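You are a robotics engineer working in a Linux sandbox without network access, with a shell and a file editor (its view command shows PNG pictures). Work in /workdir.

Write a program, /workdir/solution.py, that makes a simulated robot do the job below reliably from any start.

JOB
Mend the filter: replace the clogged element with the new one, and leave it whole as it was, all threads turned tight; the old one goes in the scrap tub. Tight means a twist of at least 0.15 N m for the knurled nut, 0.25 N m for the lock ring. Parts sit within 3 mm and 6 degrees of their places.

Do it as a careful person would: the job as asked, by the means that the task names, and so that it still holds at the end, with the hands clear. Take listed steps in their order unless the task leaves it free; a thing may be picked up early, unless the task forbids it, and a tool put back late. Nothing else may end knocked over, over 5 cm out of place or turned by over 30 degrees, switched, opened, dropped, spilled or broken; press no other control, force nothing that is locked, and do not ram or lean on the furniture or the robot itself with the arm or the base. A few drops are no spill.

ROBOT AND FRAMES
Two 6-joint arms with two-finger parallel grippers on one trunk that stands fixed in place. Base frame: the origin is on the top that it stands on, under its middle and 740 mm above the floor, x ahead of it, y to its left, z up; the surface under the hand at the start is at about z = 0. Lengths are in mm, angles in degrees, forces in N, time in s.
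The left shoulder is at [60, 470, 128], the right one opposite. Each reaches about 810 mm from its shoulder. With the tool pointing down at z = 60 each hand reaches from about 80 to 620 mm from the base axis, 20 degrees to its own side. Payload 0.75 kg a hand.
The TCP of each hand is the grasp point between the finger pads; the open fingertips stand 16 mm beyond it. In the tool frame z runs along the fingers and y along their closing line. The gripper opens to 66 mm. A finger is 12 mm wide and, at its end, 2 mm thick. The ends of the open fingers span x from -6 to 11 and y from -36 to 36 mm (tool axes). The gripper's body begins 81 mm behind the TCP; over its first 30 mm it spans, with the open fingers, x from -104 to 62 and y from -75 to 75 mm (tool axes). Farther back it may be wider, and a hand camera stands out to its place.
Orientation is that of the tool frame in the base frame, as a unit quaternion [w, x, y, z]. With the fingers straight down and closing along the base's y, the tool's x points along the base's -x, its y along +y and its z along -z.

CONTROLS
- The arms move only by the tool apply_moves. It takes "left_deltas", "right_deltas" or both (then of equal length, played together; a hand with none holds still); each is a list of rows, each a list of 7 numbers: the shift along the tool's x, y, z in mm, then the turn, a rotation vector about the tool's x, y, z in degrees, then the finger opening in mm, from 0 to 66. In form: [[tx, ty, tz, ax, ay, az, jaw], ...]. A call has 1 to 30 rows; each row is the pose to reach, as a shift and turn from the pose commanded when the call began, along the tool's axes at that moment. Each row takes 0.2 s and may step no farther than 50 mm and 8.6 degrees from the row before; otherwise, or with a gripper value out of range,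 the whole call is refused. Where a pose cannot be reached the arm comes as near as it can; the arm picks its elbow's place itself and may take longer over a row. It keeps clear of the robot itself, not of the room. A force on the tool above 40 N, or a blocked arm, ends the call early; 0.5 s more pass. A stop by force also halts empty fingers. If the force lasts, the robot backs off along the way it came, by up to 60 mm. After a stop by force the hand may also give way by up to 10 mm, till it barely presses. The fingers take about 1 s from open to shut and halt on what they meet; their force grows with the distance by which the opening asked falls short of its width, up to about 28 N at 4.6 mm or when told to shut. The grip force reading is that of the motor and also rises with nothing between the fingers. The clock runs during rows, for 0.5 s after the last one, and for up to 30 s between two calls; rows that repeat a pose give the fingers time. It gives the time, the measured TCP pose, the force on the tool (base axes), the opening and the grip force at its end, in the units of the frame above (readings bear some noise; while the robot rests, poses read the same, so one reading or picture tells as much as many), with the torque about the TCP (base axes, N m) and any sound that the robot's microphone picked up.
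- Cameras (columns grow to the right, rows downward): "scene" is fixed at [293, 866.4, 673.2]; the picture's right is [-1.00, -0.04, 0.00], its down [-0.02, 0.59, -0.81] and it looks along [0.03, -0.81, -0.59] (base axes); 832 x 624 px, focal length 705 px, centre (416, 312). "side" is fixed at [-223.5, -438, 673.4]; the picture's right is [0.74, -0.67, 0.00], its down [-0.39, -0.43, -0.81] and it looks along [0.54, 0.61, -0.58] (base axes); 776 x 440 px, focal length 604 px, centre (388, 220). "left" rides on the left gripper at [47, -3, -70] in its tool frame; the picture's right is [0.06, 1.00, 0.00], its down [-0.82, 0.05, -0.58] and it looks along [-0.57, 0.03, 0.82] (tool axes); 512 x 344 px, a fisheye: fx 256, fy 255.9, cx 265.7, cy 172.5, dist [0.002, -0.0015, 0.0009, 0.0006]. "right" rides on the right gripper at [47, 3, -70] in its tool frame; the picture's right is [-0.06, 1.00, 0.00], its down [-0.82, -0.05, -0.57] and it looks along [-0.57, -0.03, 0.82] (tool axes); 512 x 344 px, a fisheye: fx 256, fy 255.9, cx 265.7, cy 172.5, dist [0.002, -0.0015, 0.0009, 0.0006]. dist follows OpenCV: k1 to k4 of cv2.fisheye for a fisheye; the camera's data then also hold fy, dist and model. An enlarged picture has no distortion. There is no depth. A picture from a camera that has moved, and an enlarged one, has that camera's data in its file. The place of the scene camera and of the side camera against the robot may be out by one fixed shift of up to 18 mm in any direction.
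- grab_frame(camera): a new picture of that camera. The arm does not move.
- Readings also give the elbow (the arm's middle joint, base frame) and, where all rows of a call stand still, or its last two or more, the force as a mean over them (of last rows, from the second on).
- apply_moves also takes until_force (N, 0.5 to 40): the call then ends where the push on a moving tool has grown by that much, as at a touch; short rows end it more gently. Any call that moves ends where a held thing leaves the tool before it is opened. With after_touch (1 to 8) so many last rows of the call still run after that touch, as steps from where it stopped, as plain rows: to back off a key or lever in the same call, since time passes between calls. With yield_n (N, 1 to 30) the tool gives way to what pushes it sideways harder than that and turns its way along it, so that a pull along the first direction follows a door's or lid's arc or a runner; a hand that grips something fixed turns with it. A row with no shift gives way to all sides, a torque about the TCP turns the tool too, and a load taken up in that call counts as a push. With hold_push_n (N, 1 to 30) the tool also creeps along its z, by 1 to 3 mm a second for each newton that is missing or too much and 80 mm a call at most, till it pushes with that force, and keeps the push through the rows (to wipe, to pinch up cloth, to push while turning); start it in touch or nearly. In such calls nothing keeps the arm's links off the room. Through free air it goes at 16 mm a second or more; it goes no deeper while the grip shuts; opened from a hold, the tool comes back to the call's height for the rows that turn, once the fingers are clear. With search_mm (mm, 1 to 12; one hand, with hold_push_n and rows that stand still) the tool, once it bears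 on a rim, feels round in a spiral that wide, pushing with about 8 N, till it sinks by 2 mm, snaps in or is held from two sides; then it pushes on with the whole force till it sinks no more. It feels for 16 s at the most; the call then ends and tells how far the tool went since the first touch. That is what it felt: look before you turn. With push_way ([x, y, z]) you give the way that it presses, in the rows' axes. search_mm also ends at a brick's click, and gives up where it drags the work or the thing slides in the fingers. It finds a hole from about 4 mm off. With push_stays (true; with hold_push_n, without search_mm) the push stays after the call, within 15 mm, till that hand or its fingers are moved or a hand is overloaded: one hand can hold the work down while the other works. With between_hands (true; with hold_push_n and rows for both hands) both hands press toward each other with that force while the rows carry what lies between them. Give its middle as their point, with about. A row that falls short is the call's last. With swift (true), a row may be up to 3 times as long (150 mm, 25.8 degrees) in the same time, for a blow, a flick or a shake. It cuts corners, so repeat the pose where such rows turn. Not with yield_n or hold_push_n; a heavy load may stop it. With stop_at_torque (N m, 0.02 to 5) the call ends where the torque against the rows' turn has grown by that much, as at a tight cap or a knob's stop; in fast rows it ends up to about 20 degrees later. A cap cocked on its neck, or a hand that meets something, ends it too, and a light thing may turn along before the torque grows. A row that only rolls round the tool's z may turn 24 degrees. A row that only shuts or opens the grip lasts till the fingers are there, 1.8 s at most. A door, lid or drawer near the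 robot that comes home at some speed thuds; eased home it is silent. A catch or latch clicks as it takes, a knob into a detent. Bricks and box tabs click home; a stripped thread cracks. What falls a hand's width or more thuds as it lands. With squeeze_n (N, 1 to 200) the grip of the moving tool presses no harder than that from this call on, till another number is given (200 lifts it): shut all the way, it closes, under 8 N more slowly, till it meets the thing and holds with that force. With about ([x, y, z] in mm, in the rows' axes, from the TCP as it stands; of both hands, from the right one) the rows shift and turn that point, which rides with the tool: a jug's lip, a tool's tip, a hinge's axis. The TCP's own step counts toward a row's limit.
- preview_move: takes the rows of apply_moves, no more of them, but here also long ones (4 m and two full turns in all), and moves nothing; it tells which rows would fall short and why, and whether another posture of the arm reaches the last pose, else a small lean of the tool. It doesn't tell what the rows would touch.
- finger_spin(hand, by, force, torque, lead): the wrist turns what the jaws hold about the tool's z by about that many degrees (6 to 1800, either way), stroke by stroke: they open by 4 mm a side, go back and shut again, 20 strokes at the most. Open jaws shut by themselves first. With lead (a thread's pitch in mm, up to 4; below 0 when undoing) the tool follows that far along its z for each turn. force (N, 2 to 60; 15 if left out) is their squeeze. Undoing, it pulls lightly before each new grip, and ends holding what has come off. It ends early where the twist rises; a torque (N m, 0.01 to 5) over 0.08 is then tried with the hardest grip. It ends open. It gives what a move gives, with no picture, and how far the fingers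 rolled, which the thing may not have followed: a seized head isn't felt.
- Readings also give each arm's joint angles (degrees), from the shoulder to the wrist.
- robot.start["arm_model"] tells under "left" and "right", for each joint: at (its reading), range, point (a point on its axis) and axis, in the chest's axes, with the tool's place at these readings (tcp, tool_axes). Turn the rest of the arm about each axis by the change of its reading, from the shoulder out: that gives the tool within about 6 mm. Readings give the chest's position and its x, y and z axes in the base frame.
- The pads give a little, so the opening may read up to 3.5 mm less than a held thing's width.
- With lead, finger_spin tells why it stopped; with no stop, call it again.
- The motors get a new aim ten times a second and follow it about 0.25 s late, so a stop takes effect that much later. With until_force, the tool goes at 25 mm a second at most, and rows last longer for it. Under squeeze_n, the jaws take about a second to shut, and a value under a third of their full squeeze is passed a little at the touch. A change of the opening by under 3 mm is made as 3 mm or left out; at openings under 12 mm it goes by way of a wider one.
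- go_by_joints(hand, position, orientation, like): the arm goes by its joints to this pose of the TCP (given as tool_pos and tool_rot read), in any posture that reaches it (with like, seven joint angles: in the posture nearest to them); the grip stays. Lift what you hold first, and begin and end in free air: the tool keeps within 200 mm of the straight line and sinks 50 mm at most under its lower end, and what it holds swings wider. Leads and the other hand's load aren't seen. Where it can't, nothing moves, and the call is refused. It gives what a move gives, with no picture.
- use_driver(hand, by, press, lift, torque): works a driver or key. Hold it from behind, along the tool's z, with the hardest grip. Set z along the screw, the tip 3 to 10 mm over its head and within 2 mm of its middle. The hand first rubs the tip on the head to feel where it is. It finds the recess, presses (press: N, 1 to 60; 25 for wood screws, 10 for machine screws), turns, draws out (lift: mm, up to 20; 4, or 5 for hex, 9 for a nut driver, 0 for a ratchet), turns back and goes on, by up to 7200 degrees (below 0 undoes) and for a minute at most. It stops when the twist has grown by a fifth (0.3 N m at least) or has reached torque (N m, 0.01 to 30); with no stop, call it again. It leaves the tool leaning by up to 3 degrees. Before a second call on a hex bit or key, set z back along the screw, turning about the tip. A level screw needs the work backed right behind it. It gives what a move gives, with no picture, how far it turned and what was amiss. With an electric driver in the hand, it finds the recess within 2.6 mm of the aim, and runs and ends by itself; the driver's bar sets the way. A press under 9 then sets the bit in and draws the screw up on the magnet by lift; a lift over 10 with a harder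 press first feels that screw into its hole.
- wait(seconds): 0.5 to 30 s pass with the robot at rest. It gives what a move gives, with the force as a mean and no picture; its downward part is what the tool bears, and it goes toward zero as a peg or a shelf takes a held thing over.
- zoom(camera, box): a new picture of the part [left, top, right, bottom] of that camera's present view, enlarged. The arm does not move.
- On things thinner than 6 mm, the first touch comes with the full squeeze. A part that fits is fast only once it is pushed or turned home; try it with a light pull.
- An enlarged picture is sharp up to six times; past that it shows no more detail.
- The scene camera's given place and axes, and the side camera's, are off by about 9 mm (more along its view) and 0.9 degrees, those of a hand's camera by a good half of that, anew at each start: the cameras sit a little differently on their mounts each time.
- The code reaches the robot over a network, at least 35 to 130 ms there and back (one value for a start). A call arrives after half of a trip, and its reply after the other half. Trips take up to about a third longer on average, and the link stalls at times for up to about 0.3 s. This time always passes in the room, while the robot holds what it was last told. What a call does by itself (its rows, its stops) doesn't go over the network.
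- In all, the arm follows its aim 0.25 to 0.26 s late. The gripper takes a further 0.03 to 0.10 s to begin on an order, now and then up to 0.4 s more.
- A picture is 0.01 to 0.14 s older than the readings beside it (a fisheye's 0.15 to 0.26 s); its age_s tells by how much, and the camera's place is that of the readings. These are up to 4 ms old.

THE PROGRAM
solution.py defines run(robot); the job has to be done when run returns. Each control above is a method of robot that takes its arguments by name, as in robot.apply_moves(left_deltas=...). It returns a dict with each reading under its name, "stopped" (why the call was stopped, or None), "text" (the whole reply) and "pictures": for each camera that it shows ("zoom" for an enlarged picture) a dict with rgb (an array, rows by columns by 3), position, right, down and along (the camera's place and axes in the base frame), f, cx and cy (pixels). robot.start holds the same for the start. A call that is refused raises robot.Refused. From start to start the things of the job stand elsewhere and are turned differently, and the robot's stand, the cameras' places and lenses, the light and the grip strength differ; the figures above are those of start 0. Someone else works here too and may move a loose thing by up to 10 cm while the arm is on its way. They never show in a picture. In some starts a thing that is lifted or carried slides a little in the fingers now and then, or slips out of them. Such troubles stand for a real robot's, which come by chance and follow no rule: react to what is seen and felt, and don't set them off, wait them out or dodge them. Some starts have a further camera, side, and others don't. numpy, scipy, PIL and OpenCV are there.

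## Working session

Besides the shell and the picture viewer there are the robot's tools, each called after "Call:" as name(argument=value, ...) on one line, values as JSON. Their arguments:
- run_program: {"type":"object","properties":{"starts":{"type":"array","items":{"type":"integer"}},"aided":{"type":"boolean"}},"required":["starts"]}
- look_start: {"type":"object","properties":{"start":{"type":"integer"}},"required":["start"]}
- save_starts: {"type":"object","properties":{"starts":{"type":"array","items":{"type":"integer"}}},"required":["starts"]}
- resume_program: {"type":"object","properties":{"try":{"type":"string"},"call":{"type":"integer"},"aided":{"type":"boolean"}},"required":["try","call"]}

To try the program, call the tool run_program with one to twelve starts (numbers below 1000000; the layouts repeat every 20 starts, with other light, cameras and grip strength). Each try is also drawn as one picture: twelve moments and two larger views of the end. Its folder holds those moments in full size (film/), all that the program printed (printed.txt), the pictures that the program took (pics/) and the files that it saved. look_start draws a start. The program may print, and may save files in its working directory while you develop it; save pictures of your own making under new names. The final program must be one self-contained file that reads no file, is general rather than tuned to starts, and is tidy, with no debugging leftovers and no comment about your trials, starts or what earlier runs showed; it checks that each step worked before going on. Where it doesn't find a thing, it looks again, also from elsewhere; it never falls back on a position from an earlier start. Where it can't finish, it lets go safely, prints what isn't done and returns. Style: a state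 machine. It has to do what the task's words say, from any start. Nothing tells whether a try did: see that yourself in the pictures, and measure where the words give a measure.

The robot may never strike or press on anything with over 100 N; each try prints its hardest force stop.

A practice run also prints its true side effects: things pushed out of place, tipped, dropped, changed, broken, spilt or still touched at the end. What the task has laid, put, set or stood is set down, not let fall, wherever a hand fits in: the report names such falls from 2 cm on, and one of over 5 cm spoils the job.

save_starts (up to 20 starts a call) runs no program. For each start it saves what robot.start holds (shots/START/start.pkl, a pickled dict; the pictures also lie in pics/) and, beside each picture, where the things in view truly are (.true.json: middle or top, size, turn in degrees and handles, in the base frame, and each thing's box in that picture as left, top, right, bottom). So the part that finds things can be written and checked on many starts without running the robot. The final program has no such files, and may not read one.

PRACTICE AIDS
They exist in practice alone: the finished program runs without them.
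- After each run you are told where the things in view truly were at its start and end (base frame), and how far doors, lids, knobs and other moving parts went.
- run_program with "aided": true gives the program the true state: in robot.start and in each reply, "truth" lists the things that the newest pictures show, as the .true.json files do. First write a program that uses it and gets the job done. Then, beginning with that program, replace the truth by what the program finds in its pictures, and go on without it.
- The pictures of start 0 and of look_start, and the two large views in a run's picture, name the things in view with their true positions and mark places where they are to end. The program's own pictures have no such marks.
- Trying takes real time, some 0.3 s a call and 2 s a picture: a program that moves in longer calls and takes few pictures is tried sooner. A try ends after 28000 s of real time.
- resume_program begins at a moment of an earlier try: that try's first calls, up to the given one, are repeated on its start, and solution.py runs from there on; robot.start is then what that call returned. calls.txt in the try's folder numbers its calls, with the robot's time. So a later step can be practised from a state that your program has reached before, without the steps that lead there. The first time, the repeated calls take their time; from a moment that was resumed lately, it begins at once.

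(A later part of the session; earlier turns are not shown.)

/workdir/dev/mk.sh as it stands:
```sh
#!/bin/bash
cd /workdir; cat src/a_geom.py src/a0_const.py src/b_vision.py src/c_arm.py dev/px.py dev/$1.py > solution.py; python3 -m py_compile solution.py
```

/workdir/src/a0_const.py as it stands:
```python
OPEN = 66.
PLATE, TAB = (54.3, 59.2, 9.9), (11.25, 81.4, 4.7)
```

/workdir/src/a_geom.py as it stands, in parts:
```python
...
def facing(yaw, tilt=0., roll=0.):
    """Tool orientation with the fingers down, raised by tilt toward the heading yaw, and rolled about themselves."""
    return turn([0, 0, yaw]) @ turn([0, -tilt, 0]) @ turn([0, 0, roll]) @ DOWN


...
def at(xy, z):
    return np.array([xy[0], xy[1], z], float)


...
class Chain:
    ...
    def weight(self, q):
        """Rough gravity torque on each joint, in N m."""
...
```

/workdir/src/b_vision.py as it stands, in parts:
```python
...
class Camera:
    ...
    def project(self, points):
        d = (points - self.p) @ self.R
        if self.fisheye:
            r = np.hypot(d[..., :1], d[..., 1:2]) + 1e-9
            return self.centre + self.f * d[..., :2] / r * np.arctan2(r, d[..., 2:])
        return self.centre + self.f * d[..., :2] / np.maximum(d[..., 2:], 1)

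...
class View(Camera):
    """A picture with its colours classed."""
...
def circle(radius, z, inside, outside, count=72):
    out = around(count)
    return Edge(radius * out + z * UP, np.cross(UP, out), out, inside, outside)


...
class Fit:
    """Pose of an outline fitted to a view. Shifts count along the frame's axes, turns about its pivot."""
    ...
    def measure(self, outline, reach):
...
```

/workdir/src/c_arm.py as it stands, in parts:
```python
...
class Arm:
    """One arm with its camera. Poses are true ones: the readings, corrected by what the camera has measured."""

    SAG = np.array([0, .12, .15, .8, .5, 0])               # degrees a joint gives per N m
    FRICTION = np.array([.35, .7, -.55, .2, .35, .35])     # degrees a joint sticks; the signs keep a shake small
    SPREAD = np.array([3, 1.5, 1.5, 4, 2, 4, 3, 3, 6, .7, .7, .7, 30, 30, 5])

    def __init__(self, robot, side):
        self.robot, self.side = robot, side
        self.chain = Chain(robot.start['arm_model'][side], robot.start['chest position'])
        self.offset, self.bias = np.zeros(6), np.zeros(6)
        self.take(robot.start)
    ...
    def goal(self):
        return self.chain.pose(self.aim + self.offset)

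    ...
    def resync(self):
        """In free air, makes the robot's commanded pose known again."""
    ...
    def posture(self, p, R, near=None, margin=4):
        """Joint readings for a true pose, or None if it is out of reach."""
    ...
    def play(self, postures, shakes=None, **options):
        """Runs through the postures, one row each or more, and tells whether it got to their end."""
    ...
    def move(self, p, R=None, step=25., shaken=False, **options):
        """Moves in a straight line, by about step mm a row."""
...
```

```bash
cd /workdir && d=$(ls -d runs/* | tail -1); cat $d/log.txt; ls $d
```

```text
sight first 149 0.75 0.13 [-3.01 -1.78 -4.13 -0.26  1.27 -3.26]
sight second 187 0.83 0.15 [ 4.46  4.13 -0.51  0.22 -0.49 -0.06]
sight third 186 0.82 0.24 [-0.46 -0.77 -0.12 -0.23  0.42 -0.14]
fingers 71 0.89 0.15 [ 0.64 -0.08  5.05] [-0.04  0.11  0.19]
sight oblique 163 0.75 0.25 [ 0.02 -0.54  0.16 -0.14 -0.13  0.07]
sight tilted 55 0.47 0.11 [-0.47  1.09  0.64 -0.04  0.05 -0.01]
sight work 168 0.76 0.18 [ 0.1  -0.38  0.41  0.02  0.13  0.04]
errors [ 0.32 -0.18  0.32 -1.48 -0.8   3.33  1.75  1.46 -4.84 -0.35  0.43 -0.11  2.34  1.96  0.14]
above          t=49 p=[318.73  51.59 232.78] dp=[-1.48  1.87  2.94] dR=[-0.32 -0.17  0.11] q6=-3.2 F=[-5.4  8.  -4.4] M=[-0.07 -0.03 -0.07] gap=65.9 gf=0.0  
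moved          t=51 p=[322.42  47.   199.86] dp=[-0.8  -3.52 -5.14] dR=[ 0.47  0.36 -0.23] q6=-3.7 F=[ 4.2 -7.7  2.1] M=[ 0.11 -0.01  0.  ] gap=65.9 gf=0.2  
settled        t=69 p=[322.73  50.42 203.78] dp=[-0.49 -0.11 -1.22] dR=[0.28 0.08 0.04] q6=-3.6 F=[ 0.7 -1.1 -0.6] M=[0.04 0.05 0.01] gap=65.9 gf=0.1  
[-0.16 -0.35  0.03  0.2  -0.14 -0.06]
sight low 125 0.72 0.16 [ 0.01  0.05  0.29  0.06  0.13 -0.04]
z190           t=73 p=[322.61  49.2  190.91] dp=[-0.71 -1.35  0.91] dR=[-0.54  0.02 -0.16] q6=-3.9 F=[ 2.3 -4.7  1.1] M=[ 0.   -0.05  0.  ] gap=65.9 gf=0.1  
z175           t=75 p=[323.54  49.2  179.44] dp=[ 0.22 -1.36  4.44] dR=[-0.79 -0.37 -0.11] q6=-3.9 F=[ 1.  -1.4 -0.2] M=[-0.04  0.04  0.06] gap=65.9 gf=0.1  
z160           t=77 p=[324.35  49.49 166.37] dp=[ 1.03 -1.07  6.37] dR=[-0.97 -0.64 -0.  ] q6=-3.8 F=[ 1.8 -2.2  2.6] M=[ 0.05  0.07 -0.06] gap=65.9 gf=0.1  
grip           t=81 p=[323.86  50.01 165.84] dp=[ 0.54 -0.55  5.84] dR=[-0.89 -0.29 -0.03] q6=-3.9 F=[-0.9  2.3 -1.4] M=[-0.1  -0.14  0.03] gap=50.5 gf=12.5  
z165           t=84 p=[323.78  50.01 165.84] dp=[ 0.45 -0.55  0.84] dR=[-0.57 -0.22 -0.11] q6=-4.0 F=[-1.5  2.6 -6.6] M=[-0.13 -0.34  0.08] gap=50.5 gf=12.4  
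    truth bowl guard ([320.0, 50.0, 121.0], 'yaw', -90.0, 'tilt', 0, [75.0, 167.0])
    truth clear filter bowl ([320.0, 50.0, 120.0], 'yaw', -90.0, 'tilt', 0, [64.0, 176.0])
z175           t=85 p=[323.34  50.91 174.11] dp=[ 0.02  0.35 -0.89] dR=[-0.14  0.06 -0.06] q6=-3.9 F=[-1.3  3.1 -3.9] M=[-0.13  0.01  0.  ] gap=50.5 gf=12.9  
    truth bowl guard ([320.0, 51.0, 129.0], 'yaw', -90.0, 'tilt', 0, [82.0, 175.0])
    truth clear filter bowl ([320.0, 50.0, 120.0], 'yaw', -90.0, 'tilt', 0, [64.0, 176.0])
z200           t=87 p=[323.37  51.2  198.4 ] dp=[ 0.05  0.65 -1.6 ] dR=[ 0.1   0.18 -0.13] q6=-4.0 F=[-1.3  3.7 -4.8] M=[-0.06 -0.01 -0.03] gap=50.5 gf=13.0  
    truth bowl guard ([320.0, 51.0, 153.0], 'yaw', -90.0, 'tilt', 0, [107.0, 200.0])
    truth clear filter bowl ([320.0, 50.0, 120.0], 'yaw', -90.0, 'tilt', 0, [64.0, 176.0])
z230           t=89 p=[323.19  51.66 233.42] dp=[-0.13  1.1   3.42] dR=[-0.29  0.01  0.07] q6=-3.8 F=[-3.4  5.8 -3.1] M=[-0.01 -0.02 -0.11] gap=50.5 gf=12.6  
    truth bowl guard ([320.0, 51.0, 189.0], 'yaw', -90.0, 'tilt', 1, [142.0, 235.0])
    truth clear filter bowl ([320.0, 50.0, 120.0], 'yaw', -90.0, 'tilt', 0, [64.0, 176.0])
z280           t=92 p=[322.68  52.99 284.62] dp=[-0.64  2.43  4.62] dR=[-0.49 -0.25  0.11] q6=-3.7 F=[-4.9  6.7 -5.3] M=[-0.1  -0.02 -0.07] gap=50.5 gf=12.8  
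    truth bowl guard ([319.0, 53.0, 239.0], 'yaw', -90.0, 'tilt', 1, [193.0, 286.0])
    truth clear filter bowl ([320.0, 50.0, 120.0], 'yaw', -90.0, 'tilt', 0, [64.0, 176.0])
park           t=106 p=[330.06 400.65  99.8 ] dp=[ 0.06  0.65 -0.2 ] dR=[0.06 0.01 0.2 ] q6=-3.8 F=[ 0.4  0.  -1.5] M=[0. 0. 0.] gap=50.5 gf=12.4  
z88            t=108 p=[332.68 399.59  91.46] dp=[ 2.68 -0.41  3.46] dR=[-0.21 -0.75  0.14] q6=-3.9 F=[ 0.3 -0.1  2.7] M=[-0.02  0.1  -0.08] gap=50.5 gf=12.5  
z86            t=109 p=[333.77 399.26  91.08] dp=[ 3.77 -0.74  5.08] dR=[-0.26 -0.99  0.23] q6=-3.7 F=[1.4 0.7 4.2] M=[-0.05  0.23 -0.02] gap=50.5 gf=13.3  
z84            t=110 p=[334.26 399.34  90.89] dp=[ 4.26 -0.67  6.89] dR=[-0.32 -1.33  0.23] q6=-3.7 F=[-3.3  0.8  8. ] M=[-0.09 -0.01 -0.07] gap=50.5 gf=12.9  
z82            t=111 p=[335.65 399.    91.01] dp=[ 5.65 -1.    9.01] dR=[-0.38 -1.66  0.22] q6=-3.7 F=[-3.9  0.8 14.1] M=[ 0.07  0.22 -0.03] gap=50.5 gf=12.5  
z80            t=112 p=[335.74 399.19  90.72] dp=[ 5.74 -0.81 10.72] dR=[-0.41 -1.9   0.09] q6=-3.9 F=[-4.6  0.6 15.2] M=[0.13 0.07 0.04] gap=50.5 gf=12.6  
    truth bowl guard ([332.0, 398.0, 46.0], 'yaw', -47.0, 'tilt', 0, [0.0, 93.0])
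    truth bowl guard ([331.0, 398.0, 46.0], 'yaw', -47.0, 'tilt', 0, [0.0, 93.0])
sight noguard 110 0.76 0.34 [-1.36  2.27 -0.39 -0.89 -0.5  -0.2 ]
sight oblique 107 0.72 0.26 [ 1.59  1.13 -1.23 -0.63  0.3  -0.1 ]
calls.txt
film
film.png
log.txt
pics
printed.txt
solution.py
v001_first.png
v002_second.png
v003_third.png
v004_fingers.png
v005_oblique.png
v006_tilted.png
v007_work.png
v008_low.png
v009_pre.png
v010_grip.png
v011_held.png
v012_parked.png
v013_noguard.png
v014_oblique.png
v015_tilt.png
views.pkl
```

```bash
cd /workdir && cat > dev/e6.py <<'E'
def run(robot):
    L, Rt = Arm(robot, 'left'), Arm(robot, 'right')
    L.resync(); Rt.resync(); Rt.move(np.array([250, -400, 330.]), facing(0))
    rng = np.random.default_rng(1); D = []
    DB = np.array([.35, .6, .55, .2, .35, .35])
    def go(p, R, step, k):
        p0, R0 = L.goal; n = int(np.linalg.norm(p - p0) / step) + 1
        qs, q, s, S = [], L.aim, np.zeros(6), []
        for i in range(1, n + 1):
            q1 = L.posture(p0 + (p - p0) * i / n, R, q); s = np.clip(s + (q1 - q) / 0.1, -1, 1); q = q1
            qs.append(q); S.append(s * k * DB / L.FRICTION)
        q0 = L.q; a0 = L.aim
        L.play(qs + [q, q], S + [S[-1], 0 * s])
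        D.append(dict(kind='go', k=k, step=step, s=s, aim=q, q=L.q, q0=q0, a0=a0, w=L.chain.weight(q), dp=L.p - L.goal[0], bias=L.bias))
    def sh(sizes, name):
        q0 = L.q
        L.play([L.aim] * len(sizes), np.array(sizes))
        D.append(dict(kind=name, aim=L.aim, q=L.q, q0=q0, w=L.chain.weight(L.aim), dp=L.p - L.goal[0], bias=L.bias))
    for base, yaw in ((np.array([200, 10, 150.]), -73), (np.array([300, 370, 80.]), -22)):
        R = facing(yaw)
        L.move(at(base, 240), R); L.move(base)
        for i in range(36):
            d = np.array([0, 0, rng.uniform(-40, 40)]) if i % 2 else np.r_[rng.uniform(-15, 15, 2), rng.uniform(-40, 40)]
            p = base + d if not i % 2 else at(L.goal[0], base[2] + d[2])
            go(p, R, (2.5, 6)[i // 2 % 2], 1.0)
            if i % 2 == 0:
                if i % 3 == 0: sh([2.2, -2, 1.8, -1.6, 1.4, -1.3, 1.2, -1.1, 1, -0.8, 0, 0], 'shake12')
                if i % 3 == 1: sh([*(np.linspace(2.6, 0.9, 26) * (-1) ** np.arange(26)), 0, 0], 'shake28')
                if i % 3 == 2: sh([*(np.repeat(np.linspace(1.5, 0.6, 14) * (-1) ** np.arange(14), 2)), 0, 0], 'slow30')
        L.move(at(base, 240))
    pickle.dump(D, open('id.pkl', 'wb'))
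E
dev/mk.sh e6
```

```text
(no output)
```

Call:
run_program(starts=[4,0,15], aided=true)

```text
start 4: the program ran to its end; ended at 411 s after 117 calls; force stops 0; side effects: none; picture: runs/011_start4/film.png
truly, at the start (base frame, mm): swirl vane middle [320.0, 50.0, 76.0], turned -90.0 degrees; new element middle [292.0, -149.0, 18.0], turned -142.0 degrees; end seal middle [320.0, 50.0, 122.0], turned -90.0 degrees; baffle disc middle [320.0, 50.0, 133.0], turned -90.0 degrees; clear filter bowl middle [320.0, 50.0, 120.0], turned -90.0 degrees; lock ring middle [320.0, 50.0, 64.0], turned -90.0 degrees; bowl guard middle [320.0, 50.0, 121.0], turned -90.0 degrees; clogged element middle [320.0, 50.0, 100.0], turned -90.0 degrees; scrap tub top [350.0, -280.0, 4.0], turned -90.0 degrees; scrap tub middle [350.0, -280.0, 23.0], turned -90.0 degrees
truly, at the end (base frame, mm): swirl vane middle [320.0, 50.0, 76.0], turned -90.0 degrees; new element middle [292.0, -149.0, 18.0], turned -142.0 degrees; end seal middle [320.0, 50.0, 122.0], turned -90.0 degrees; baffle disc middle [320.0, 50.0, 133.0], turned -90.0 degrees; clear filter bowl middle [320.0, 50.0, 120.0], turned -90.0 degrees; lock ring middle [320.0, 50.0, 64.0], turned -90.0 degrees; bowl guard middle [320.0, 50.0, 121.0], turned -90.0 degrees; clogged element middle [320.0, 50.0, 100.0], turned -90.0 degrees; scrap tub top [350.0, -280.0, 4.0], turned -90.0 degrees; scrap tub middle [350.0, -280.0, 23.0], turned -90.0 degrees

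start 0: the program ran to its end; ended at 412 s after 117 calls; force stops 0; side effects: none; picture: runs/011_start0/film.png
truly, at the start (base frame, mm): swirl vane middle [320.0, 150.0, 76.0], turned -90.0 degrees; new element middle [428.0, -16.0, 18.0], turned 24.0 degrees; end seal middle [320.0, 150.0, 122.0], turned -90.0 degrees; baffle disc middle [320.0, 150.0, 133.0], turned -90.0 degrees; clear filter bowl middle [320.0, 150.0, 120.0], turned -90.0 degrees; knurled nut middle [320.0, 150.0, 145.0], turned -90.0 degrees; lock ring middle [320.0, 150.0, 64.0], turned -90.0 degrees; bowl guard middle [320.0, 150.0, 121.0], turned -90.0 degrees; clogged element middle [320.0, 150.0, 100.0], turned -90.0 degrees; scrap tub top [350.0, -180.0, 4.0], turned -90.0 degrees; scrap tub middle [350.0, -180.0, 23.0], turned -90.0 degrees; leaflet middle [584.0, 282.0, 133.0], turned -106.0 degrees
truly, at the end (base frame, mm): swirl vane middle [320.0, 150.0, 76.0], turned -90.0 degrees; new element middle [428.0, -16.0, 18.0], turned 24.0 degrees; baffle disc middle [320.0, 150.0, 133.0], turned -90.0 degrees; clear filter bowl middle [320.0, 150.0, 120.0], turned -90.0 degrees; knurled nut middle [320.0, 150.0, 145.0], turned -90.0 degrees; lock ring middle [320.0, 150.0, 64.0], turned -90.0 degrees; bowl guard middle [320.0, 150.0, 121.0], turned -90.0 degrees; clogged element middle [320.0, 150.0, 100.0], turned -90.0 degrees; scrap tub top [350.0, -180.0, 4.0], turned -90.0 degrees; leaflet middle [584.0, 282.0, 133.0], turned -106.0 degrees; scrap tub middle [350.0, -180.0, 23.0], turned -90.0 degrees

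start 15: the program ran to its end; ended at 413 s after 117 calls; force stops 0; side effects: none; picture: runs/011_start15/film.png
truly, at the start (base frame, mm): swirl vane middle [320.0, 150.0, 76.0], turned -90.0 degrees; new element middle [486.0, 180.0, 18.0], turned -153.0 degrees; clear filter bowl middle [320.0, 150.0, 120.0], turned -90.0 degrees; knurled nut middle [320.0, 150.0, 145.0], turned -90.0 degrees; lock ring middle [320.0, 150.0, 64.0], turned -90.0 degrees; bowl guard middle [320.0, 150.0, 121.0], turned -90.0 degrees; clogged element middle [320.0, 150.0, 100.0], turned -90.0 degrees; scrap tub top [350.0, -180.0, 4.0], turned -90.0 degrees; leaflet middle [625.0, 76.0, 133.0], turned -91.0 degrees; scrap tub middle [350.0, -180.0, 23.0], turned -90.0 degrees
truly, at the end (base frame, mm): swirl vane middle [320.0, 150.0, 76.0], turned -90.0 degrees; new element middle [486.0, 180.0, 18.0], turned -153.0 degrees; end seal middle [320.0, 150.0, 122.0], turned -90.0 degrees; baffle disc middle [320.0, 150.0, 133.0], turned -90.0 degrees; clear filter bowl middle [320.0, 150.0, 120.0], turned -90.0 degrees; knurled nut middle [320.0, 150.0, 145.0], turned -90.0 degrees; lock ring middle [320.0, 150.0, 64.0], turned -90.0 degrees; bowl guard middle [320.0, 150.0, 121.0], turned -90.0 degrees; clogged element middle [320.0, 150.0, 100.0], turned -90.0 degrees; scrap tub top [350.0, -180.0, 4.0], turned -90.0 degrees; scrap tub middle [350.0, -180.0, 23.0], turned -90.0 degrees
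```

```bash
cd /workdir && cat > dev/id.py <<'E'
import pickle,glob,sys,numpy as np
np.set_printoptions(precision=2, suppress=True, linewidth=200)
for f in sorted(glob.glob(f'runs/{sys.argv[1]}_*/id.pkl')):
    D=pickle.load(open(f,'rb')); print(f)
    for half in (D[:len(D)//2],D[len(D)//2:]):
        print('  weight',half[0]['w'])
        for j in range(5):
            out=''
            for step in (2.5,6):
              for sg in (1,-1):
                e=np.array([(d['q']-d['aim'])[j] for d in half if d['kind']=='go' and d['step']==step and d['s'][j]*sg>0.99 and sg*(d['aim']-d['q0'])[j]>0.4])
                out+=f' {step}{"+-"[sg<0]}: {e.mean():5.2f}±{e.std():.2f}({len(e):2d})' if len(e) else ' '*21
            for k in ('shake12','shake28','slow30'):
                e=np.array([(d['q']-d['aim'])[j] for d in half if d['kind']==k]); out+=f' {k}: {e.mean():5.2f}±{e.std():.2f}'
            print('   j',j,out)
        for k in ('shake12','shake28','slow30'):
            e=np.array([d['dp'] for d in half if d['kind']==k]); print('   ',k,e.mean(0),e.std(0),end='')
        print()
E
python3 dev/id.py 011
```

```text
runs/011_start0/id.pkl
  weight [ 0.    7.74  3.88 -0.    0.13 -0.  ]
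   j 0  2.5+:  0.18±0.04( 2) 2.5-: -0.03±0.08( 6) 6+:  0.06±0.04( 4) 6-: -0.01±0.04( 2) shake12:  0.02±0.06 shake28:  0.02±0.06 slow30: -0.12±0.04
   j 1  2.5+:  0.05±0.09( 4) 2.5-:  0.41±0.21( 6) 6+:  0.09±0.21( 8) 6-:  0.37±0.11( 6) shake12:  0.27±0.15 shake28:  0.16±0.18 slow30:  0.23±0.22
   j 2  2.5+:  0.06±0.50( 8) 2.5-: -0.12±0.25(10) 6+: -0.11±0.24( 9) 6-:  0.12±0.26( 9) shake12: -0.11±0.26 shake28:  0.06±0.26 slow30: -0.04±0.24
   j 3                                                                                      shake12:  0.02±0.03 shake28: -0.03±0.08 slow30: -0.01±0.09
   j 4  2.5+:  0.08±0.23( 9) 2.5-: -0.23±0.23( 9) 6+: -0.02±0.15( 9) 6-: -0.21±0.23( 8) shake12: -0.17±0.13 shake28: -0.19±0.21 slow30: -0.21±0.27
    shake12 [ 0.08 -1.11 -1.64] [0.55 0.88 1.24]    shake28 [ 0.15 -0.58 -1.65] [0.42 0.57 1.65]    slow30 [ 1.26 -0.62 -1.72] [0.27 0.45 0.9 ]
  weight [ 0.    3.7   3.47  0.    0.13 -0.  ]
   j 0  2.5+: -0.12±0.01( 2) 2.5-: -0.10±0.15( 4) 6+:  0.16±0.14( 5) 6-: -0.18±0.04( 2) shake12: -0.01±0.15 shake28:  0.01±0.12 slow30:  0.04±0.16
   j 1  2.5+:  0.33±0.10(10) 2.5-:  0.01±0.08( 8) 6+:  0.31±0.09( 9) 6-:  0.09±0.10( 5) shake12:  0.21±0.18 shake28:  0.12±0.17 slow30:  0.13±0.12
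   j 2  2.5+: -0.04±0.17( 9) 2.5-: -0.12±0.05( 5) 6+: -0.06±0.27( 8) 6-: -0.03±0.14(10) shake12: -0.18±0.14 shake28: -0.08±0.07 slow30:  0.02±0.15
   j 3                                                                                      shake12: -0.13±0.15 shake28: -0.03±0.13 slow30: -0.13±0.18
   j 4  2.5+:  0.14±0.11( 7) 2.5-: -0.18±0.15(11) 6+: -0.01±0.16(10) 6-: -0.03±0.11( 8) shake12: -0.01±0.19 shake28: -0.08±0.16 slow30: -0.24±0.11
    shake12 [ 1.05  0.05 -0.2 ] [0.55 0.66 0.44]    shake28 [ 0.61 -0.22 -0.22] [0.62 0.45 0.52]    slow30 [ 0.67 -0.06 -0.67] [0.71 0.63 0.38]
runs/011_start15/id.pkl
  weight [ 0.    7.74  3.88 -0.    0.13  0.  ]
   j 0  2.5+: -0.07±0.01( 2) 2.5-:  0.04±0.08( 5) 6+: -0.06±0.03( 4) 6-: -0.03±0.04( 2) shake12:  0.04±0.04 shake28:  0.03±0.04 slow30: -0.02±0.03
   j 1  2.5+:  0.07±0.07( 4) 2.5-:  0.32±0.10( 5) 6+:  0.08±0.12( 8) 6-:  0.29±0.06( 5) shake12:  0.32±0.13 shake28:  0.17±0.07 slow30:  0.22±0.07
   j 2  2.5+:  0.14±0.14( 8) 2.5-: -0.14±0.25( 9) 6+: -0.04±0.18( 9) 6-: -0.06±0.06( 9) shake12: -0.01±0.11 shake28:  0.05±0.13 slow30:  0.00±0.11
   j 3                                                                                      shake12: -0.04±0.07 shake28: -0.05±0.09 slow30:  0.04±0.08
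   j 4  2.5+: -0.08±0.19( 9) 2.5-: -0.01±0.18( 9) 6+: -0.03±0.20( 9) 6-: -0.02±0.18( 8) shake12: -0.14±0.11 shake28: -0.18±0.13 slow30: -0.23±0.11
    shake12 [-0.04 -0.68 -2.64] [0.42 0.56 0.75]    shake28 [ 0.08 -0.51 -1.66] [0.38 0.47 0.46]    slow30 [ 0.31 -0.82 -1.86] [0.1  0.46 0.68]
  weight [0.   3.69 3.47 0.   0.13 0.  ]
   j 0  2.5+: -0.14±0.03( 2) 2.5-:  0.03±0.12( 5) 6+: -0.00±0.07( 5) 6-: -0.18±0.09( 2) shake12:  0.09±0.05 shake28:  0.01±0.08 slow30:  0.04±0.08
   j 1  2.5+:  0.30±0.13(10) 2.5-: -0.01±0.09( 8) 6+:  0.37±0.10( 9) 6-: -0.03±0.10( 5) shake12:  0.15±0.07 shake28:  0.16±0.04 slow30:  0.08±0.11
   j 2  2.5+:  0.01±0.14( 9) 2.5-: -0.15±0.15( 5) 6+: -0.00±0.08( 8) 6-: -0.14±0.14(10) shake12: -0.06±0.05 shake28: -0.06±0.05 slow30: -0.03±0.06
   j 3                                                                                      shake12: -0.01±0.11 shake28:  0.01±0.12 slow30: -0.06±0.10
   j 4  2.5+:  0.02±0.08( 7) 2.5-: -0.09±0.11(11) 6+:  0.11±0.11(10) 6-:  0.01±0.17( 8) shake12: -0.02±0.07 shake28: -0.06±0.12 slow30: -0.21±0.12
    shake12 [ 0.2  -0.48 -0.4 ] [0.25 0.32 0.23]    shake28 [ 0.38 -0.25 -0.46] [0.42 0.33 0.22]    slow30 [ 0.81 -0.31 -0.22] [0.2  0.4  0.23]
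runs/011_start4/id.pkl
  weight [ 0.    7.74  3.88 -0.    0.13 -0.  ]
   j 0  2.5+:  0.01±0.04( 2) 2.5-: -0.01±0.06( 7) 6+: -0.01±0.05( 4) 6-: -0.05±0.02( 2) shake12:  0.03±0.08 shake28:  0.05±0.05 slow30:  0.03±0.08
   j 1  2.5+:  0.11±0.12( 4) 2.5-:  0.30±0.13( 5) 6+:  0.06±0.21( 8) 6-:  0.43±0.14( 5) shake12:  0.29±0.08 shake28:  0.23±0.15 slow30:  0.14±0.08
   j 2  2.5+:  0.11±0.26( 8) 2.5-: -0.05±0.13(10) 6+:  0.03±0.27( 9) 6-: -0.03±0.25( 9) shake12: -0.06±0.15 shake28:  0.02±0.09 slow30:  0.03±0.10
   j 3                                                                                      shake12: -0.08±0.10 shake28: -0.06±0.08 slow30: -0.02±0.09
   j 4  2.5+:  0.07±0.28( 9) 2.5-: -0.18±0.19( 9) 6+: -0.03±0.28( 9) 6-: -0.18±0.09( 8) shake12: -0.05±0.29 shake28: -0.13±0.18 slow30: -0.25±0.10
    shake12 [ 0.21 -0.44 -2.13] [0.6  0.97 1.2 ]    shake28 [-0.05 -0.53 -1.98] [0.56 0.45 1.21]    slow30 [ 0.06 -0.8  -1.31] [0.79 0.5  0.46]
  weight [ 0.    3.7   3.47  0.    0.13 -0.  ]
   j 0  2.5+: -0.12±0.01( 2) 2.5-: -0.03±0.04( 4) 6+: -0.01±0.13( 5) 6-: -0.08±0.03( 2) shake12: -0.05±0.06 shake28:  0.01±0.10 slow30: -0.00±0.12
   j 1  2.5+:  0.27±0.13(10) 2.5-: -0.06±0.12( 8) 6+:  0.35±0.15( 9) 6-:  0.05±0.10( 6) shake12:  0.15±0.09 shake28:  0.16±0.07 slow30:  0.15±0.06
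   j 2  2.5+:  0.03±0.14( 9) 2.5-: -0.11±0.06( 5) 6+: -0.01±0.10( 7) 6-: -0.15±0.18(10) shake12: -0.03±0.07 shake28: -0.12±0.02 slow30: -0.01±0.06
   j 3                                                                                      shake12:  0.01±0.02 shake28: -0.06±0.07 slow30: -0.07±0.14
   j 4  2.5+: -0.03±0.10( 7) 2.5-: -0.10±0.16(11) 6+:  0.13±0.18(10) 6-: -0.02±0.06( 8) shake12: -0.07±0.08 shake28: -0.01±0.16 slow30: -0.06±0.18
    shake12 [ 0.42  0.07 -0.53] [0.58 0.18 0.43]    shake28 [ 0.63 -0.13 -0.19] [0.53 0.37 0.39]    slow30 [ 0.27  0.14 -0.6 ] [0.73 0.48 0.37]
```

```bash
cd /workdir && sed -i 's/SAG = np.array(\[0, .12, .15, .8, .5, 0\])/SAG = np.array([0, .15, .14, .8, .1, 0])/' src/c_arm.py && cat > dev/e7.py <<'E'
def run(robot):
    L, Rt = Arm(robot, 'left'), Arm(robot, 'right')
    L.resync(); Rt.resync(); Rt.move(np.array([250, -400, 330.]), facing(0))
    rng = np.random.default_rng(1); D = []
    def db(q): return np.array([.35, .17, .3, .2, .36, .35]) + np.array([0, .074, .07, 0, 0, 0]) * np.abs(L.chain.weight(q))
    def go(p, R, step):
        p0, R0 = L.goal; n = int(np.linalg.norm(p - p0) / step) + 1
        qs, q, s, S = [], L.aim, np.zeros(6), []
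        for i in range(1, n + 1):
            q1 = L.posture(p0 + (p - p0) * i / n, R, q); s = np.clip(s + (q1 - q) / 0.1, -1, 1); q = q1
            qs.append(q); S.append(s * db(q) / L.FRICTION)
        L.play(qs + [q, q], S + [S[-1], 0 * s])
    for base, yaw in ((np.array([200, 10, 150.]), -73), (np.array([300, 370, 80.]), -22)):
        R = facing(yaw)
        L.move(at(base, 240), R); L.move(base)
        for i in range(14):
            go(base + np.r_[rng.uniform(-15, 15, 2), rng.uniform(-40, 40)], R, 6)
            for k in range(8):
                e = L.aim - L.q; q0 = L.q
                a = np.sign(e) * rng.uniform(0.9, 2.2, 6)
                L.play([L.aim] * 2, [a * db(L.aim) / L.FRICTION, 0 * a])
                D.append(dict(e=e, a=a, db=db(L.aim), dq=L.q - q0))
        L.move(at(base, 240))
    pickle.dump(D, open('id.pkl', 'wb'))
E
dev/mk.sh e7
```

```text
(no output)
```

Call:
run_program(starts=[0,15], aided=true)

```text
start 0: the program ran to its end; ended at 316 s after 261 calls; force stops 0; side effects: none; picture: runs/012_start0/film.png
truly, at the start (base frame, mm): swirl vane middle [320.0, 150.0, 76.0], turned -90.0 degrees; new element middle [428.0, -16.0, 18.0], turned 24.0 degrees; end seal middle [320.0, 150.0, 122.0], turned -90.0 degrees; baffle disc middle [320.0, 150.0, 133.0], turned -90.0 degrees; clear filter bowl middle [320.0, 150.0, 120.0], turned -90.0 degrees; knurled nut middle [320.0, 150.0, 145.0], turned -90.0 degrees; lock ring middle [320.0, 150.0, 64.0], turned -90.0 degrees; bowl guard middle [320.0, 150.0, 121.0], turned -90.0 degrees; clogged element middle [320.0, 150.0, 100.0], turned -90.0 degrees; scrap tub top [350.0, -180.0, 4.0], turned -90.0 degrees; scrap tub middle [350.0, -180.0,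 23.0], turned -90.0 degrees; leaflet middle [584.0, 282.0, 133.0], turned -106.0 degrees
truly, at the end (base frame, mm): swirl vane middle [320.0, 150.0, 76.0], turned -90.0 degrees; new element middle [428.0, -16.0, 18.0], turned 24.0 degrees; end seal middle [320.0, 150.0, 122.0], turned -90.0 degrees; baffle disc middle [320.0, 150.0, 133.0], turned -90.0 degrees; clear filter bowl middle [320.0, 150.0, 120.0], turned -90.0 degrees; knurled nut middle [320.0, 150.0, 145.0], turned -90.0 degrees; lock ring middle [320.0, 150.0, 64.0], turned -90.0 degrees; bowl guard middle [320.0, 150.0, 121.0], turned -90.0 degrees; clogged element middle [320.0, 150.0, 100.0], turned -90.0 degrees; scrap tub top [350.0, -180.0, 4.0], turned -90.0 degrees; leaflet middle [584.0, 282.0, 133.0], turned -106.0 degrees; scrap tub middle [350.0, -180.0, 23.0], turned -90.0 degrees

start 15: the program ran to its end; ended at 320 s after 261 calls; force stops 0; side effects: none; picture: runs/012_start15/film.png
truly, at the start (base frame, mm): swirl vane middle [320.0, 150.0, 76.0], turned -90.0 degrees; new element middle [486.0, 180.0, 18.0], turned -153.0 degrees; clear filter bowl middle [320.0, 150.0, 120.0], turned -90.0 degrees; knurled nut middle [320.0, 150.0, 145.0], turned -90.0 degrees; lock ring middle [320.0, 150.0, 64.0], turned -90.0 degrees; bowl guard middle [320.0, 150.0, 121.0], turned -90.0 degrees; clogged element middle [320.0, 150.0, 100.0], turned -90.0 degrees; scrap tub top [350.0, -180.0, 4.0], turned -90.0 degrees; leaflet middle [625.0, 76.0, 133.0], turned -91.0 degrees; scrap tub middle [350.0, -180.0, 23.0], turned -90.0 degrees
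truly, at the end (base frame, mm): swirl vane middle [320.0, 150.0, 76.0], turned -90.0 degrees; new element middle [486.0, 180.0, 18.0], turned -153.0 degrees; end seal middle [320.0, 150.0, 122.0], turned -90.0 degrees; baffle disc middle [320.0, 150.0, 133.0], turned -90.0 degrees; clear filter bowl middle [320.0, 150.0, 120.0], turned -90.0 degrees; knurled nut middle [320.0, 150.0, 145.0], turned -90.0 degrees; lock ring middle [320.0, 150.0, 64.0], turned -90.0 degrees; bowl guard middle [320.0, 150.0, 121.0], turned -90.0 degrees; clogged element middle [320.0, 150.0, 100.0], turned -90.0 degrees; scrap tub top [350.0, -180.0, 4.0], turned -90.0 degrees; scrap tub middle [350.0, -180.0, 23.0], turned -90.0 degrees
```

```bash
cd /workdir && cat > dev/id2.py <<'E'
import pickle,glob,sys,numpy as np
np.set_printoptions(precision=2, suppress=True, linewidth=200)
for f in sorted(glob.glob(f'runs/{sys.argv[1]}_*/id.pkl')):
    D=pickle.load(open(f,'rb')); print(f)
    for half in (D[:len(D)//2],D[len(D)//2:]):
        print(' db',half[0]['db'])
        for j in (0,1,2,3,4):
            x=np.array([(abs(d['a'][j])*d['db'][j]+abs(d['e'][j]))/d['db'][j] for d in half]); y=np.array([d['dq'][j]*np.sign(d['a'][j]) for d in half])
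            print('  j',j,' '.join(f'{lo:.2f}:{y[m].mean():5.2f}±{y[m].std():.2f}' if (m:=(x>=lo)&(x<lo+.25)).sum()>1 else ' '*15 for lo in np.arange(1,3.2,.25)))
E
python3 dev/id2.py 012
```

```text
runs/012_start0/id.pkl
 db [0.35 0.74 0.57 0.2  0.36 0.35]
  j 0 1.00: 0.02±0.06 1.25: 0.08±0.11 1.50: 0.11±0.08 1.75: 0.14±0.09 2.00: 0.24±0.11 2.25: 0.31±0.14 2.50: 0.39±0.05 2.75: 0.49±0.06                
  j 1 1.00: 0.01±0.04 1.25: 0.06±0.12 1.50: 0.14±0.15 1.75: 0.19±0.14 2.00: 0.35±0.21 2.25: 0.42±0.15 2.50: 0.53±0.06                                
  j 2 1.00: 0.03±0.12 1.25: 0.01±0.16 1.50: 0.17±0.19 1.75: 0.26±0.21 2.00: 0.24±0.23 2.25: 0.29±0.23 2.50: 0.51±0.25 2.75: 0.44±0.04                
  j 3 1.00: 0.03±0.10 1.25: 0.08±0.11 1.50: 0.11±0.09 1.75: 0.11±0.11 2.00: 0.17±0.14 2.25: 0.18±0.10 2.50: 0.18±0.15 2.75: 0.25±0.11 3.00: 0.27±0.07
  j 4 1.00: 0.09±0.12 1.25: 0.11±0.14 1.50: 0.04±0.17 1.75: 0.21±0.24 2.00: 0.24±0.26 2.25: 0.28±0.19 2.50: 0.52±0.17 2.75: 0.40±0.19                
 db [0.35 0.43 0.52 0.2  0.36 0.35]
  j 0 1.00: 0.05±0.10 1.25: 0.05±0.08 1.50: 0.13±0.10 1.75: 0.18±0.15 2.00: 0.19±0.12 2.25: 0.25±0.19 2.50: 0.35±0.15 2.75: 0.39±0.08 3.00: 0.55±0.06
  j 1 1.00: 0.03±0.06 1.25: 0.02±0.07 1.50: 0.14±0.12 1.75: 0.18±0.12 2.00: 0.22±0.11 2.25: 0.24±0.18 2.50: 0.24±0.16                                
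  j 2 1.00: 0.01±0.02 1.25: 0.13±0.14 1.50: 0.11±0.11 1.75: 0.24±0.14 2.00: 0.26±0.15 2.25: 0.45±0.15 2.50: 0.36±0.12 2.75: 0.48±0.19 3.00: 0.53±0.09
  j 3 1.00: 0.08±0.11 1.25: 0.10±0.10 1.50: 0.14±0.08 1.75: 0.13±0.12 2.00: 0.14±0.13 2.25: 0.20±0.10 2.50: 0.23±0.10 2.75: 0.29±0.08 3.00: 0.26±0.10
  j 4 1.00: 0.13±0.13 1.25: 0.19±0.16 1.50: 0.14±0.15 1.75: 0.20±0.19 2.00: 0.30±0.12 2.25: 0.22±0.18 2.50: 0.37±0.21 2.75: 0.54±0.08                
runs/012_start15/id.pkl
 db [0.35 0.74 0.57 0.2  0.36 0.35]
  j 0 1.00:-0.01±0.03 1.25: 0.01±0.03 1.50: 0.03±0.04 1.75: 0.09±0.06 2.00: 0.17±0.05 2.25: 0.25±0.08 2.50: 0.25±0.08                                
  j 1 1.00: 0.06±0.08 1.25: 0.07±0.06 1.50: 0.17±0.13 1.75: 0.28±0.13 2.00: 0.36±0.15 2.25: 0.50±0.12 2.50: 0.62±0.13                                
  j 2 1.00: 0.10±0.09 1.25: 0.19±0.12 1.50: 0.24±0.19 1.75: 0.27±0.24 2.00: 0.39±0.17 2.25: 0.45±0.17 2.50: 0.58±0.22                                
  j 3 1.00: 0.03±0.08 1.25: 0.04±0.10 1.50: 0.06±0.09 1.75: 0.12±0.11 2.00: 0.16±0.12 2.25: 0.14±0.11 2.50: 0.18±0.12 2.75: 0.19±0.08 3.00: 0.30±0.03
  j 4 1.00: 0.09±0.17 1.25: 0.10±0.19 1.50: 0.18±0.14 1.75: 0.20±0.13 2.00: 0.28±0.24 2.25: 0.26±0.20 2.50: 0.43±0.23 2.75: 0.47±0.24 3.00: 0.35±0.12
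 db [0.35 0.43 0.52 0.2  0.36 0.35]
  j 0 1.00: 0.01±0.06 1.25: 0.05±0.07 1.50: 0.06±0.06 1.75: 0.13±0.11 2.00: 0.16±0.10 2.25: 0.22±0.12 2.50: 0.32±0.19                                
  j 1 1.00: 0.06±0.07 1.25: 0.12±0.08 1.50: 0.18±0.11 1.75: 0.18±0.09 2.00: 0.23±0.12 2.25: 0.34±0.11 2.50: 0.39±0.10 2.75: 0.46±0.06                
  j 2 1.00: 0.02±0.03 1.25: 0.14±0.09 1.50: 0.19±0.10 1.75: 0.30±0.12 2.00: 0.33±0.12 2.25: 0.38±0.15 2.50: 0.44±0.09                                
  j 3                 1.25: 0.06±0.09 1.50: 0.06±0.13 1.75: 0.07±0.09 2.00: 0.14±0.14 2.25: 0.21±0.11 2.50: 0.24±0.13 2.75: 0.22±0.14 3.00: 0.21±0.15
  j 4 1.00: 0.02±0.19 1.25: 0.16±0.13 1.50: 0.16±0.17 1.75: 0.24±0.16 2.00: 0.23±0.18 2.25: 0.26±0.08 2.50: 0.35±0.15 2.75: 0.52±0.19                
```

```bash
cd /workdir && cat > dev/off.py <<'E'
import pickle,glob,sys
import os
for f in sorted(glob.glob('/workdir/src/*.py'), key=lambda f: (not f.endswith('a_geom.py'), f)): exec(open(f).read())
np.set_printoptions(precision=2, suppress=True, linewidth=200)
def mkview(e):
    v=View(dict(rgb=e['rgb'],f=e['f'],cx=e['centre'][0]+.5,cy=e['centre'][1]+.5,position=e['p'],right=e['R'][:,0],down=e['R'][:,1],along=e['R'][:,2],model='fisheye' if e['fisheye'] else None))
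    return v
def load(run): return pickle.load(open(glob.glob(f'/workdir/runs/{run}*/views.pkl')[0],'rb'))
def overlay(v,outline,p,R,k=2,reach=4):
    im=cv2.resize(v.image.astype(np.uint8)[...,::-1],None,fx=k,fy=k,interpolation=cv2.INTER_CUBIC).copy()
    for e in outline(R.T@(v.p-p)):
        for xy in v.project(p+e.points@R.T): cv2.circle(im,tuple(np.clip((xy+.5)*k,-1e4,1e4).astype(int).tolist()),1,(255,0,255),-1)
    f=Fit(v,outline,p,R,[1e-3]*6,(reach,)); _,pix,_=f.measure(outline,reach)
    for xy in pix: cv2.circle(im,tuple(((xy+.5)*k).astype(int).tolist()),1,(0,255,255),-1)
    return im
def tile(ims,cols,w=None,out='/tmp/m.png'):
    w=w or ims[0].shape[1]; ims=[cv2.resize(i,(w,int(i.shape[0]*w/i.shape[1])),interpolation=cv2.INTER_AREA) for i in ims]; h=max(i.shape[0] for i in ims)
    W=np.zeros((h*((len(ims)+cols-1)//cols),w*min(cols,len(ims)),3),np.uint8)
    for k,i in enumerate(ims): W[k//cols*h:k//cols*h+i.shape[0],k%cols*w:k%cols*w+w]=i
    cv2.imwrite(out,W)
E
python3 - <<'E'
exec(open('/workdir/dev/off.py').read())
L=load('010'); ims=[]
for k in (12,13):
    e=L[k]; v=mkview(e); f=Fit(v,plate_outline,*e['filter'],[3,3,3,.6,.6,.6],(20,10,6,4),pivot=150); print(f.x); ims.append(overlay(v,plate_outline,f.p,f.R))
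ims+= [cv2.resize(L[k]['rgb'][...,::-1],None,fx=2,fy=2) for k in (14,10)]
tile(ims,2,800)
E
```

```text
[-1.36  2.27 -0.39 -0.89 -0.5  -0.2 ]
[ 1.59  1.13 -1.23 -0.63  0.3  -0.1 ]
```

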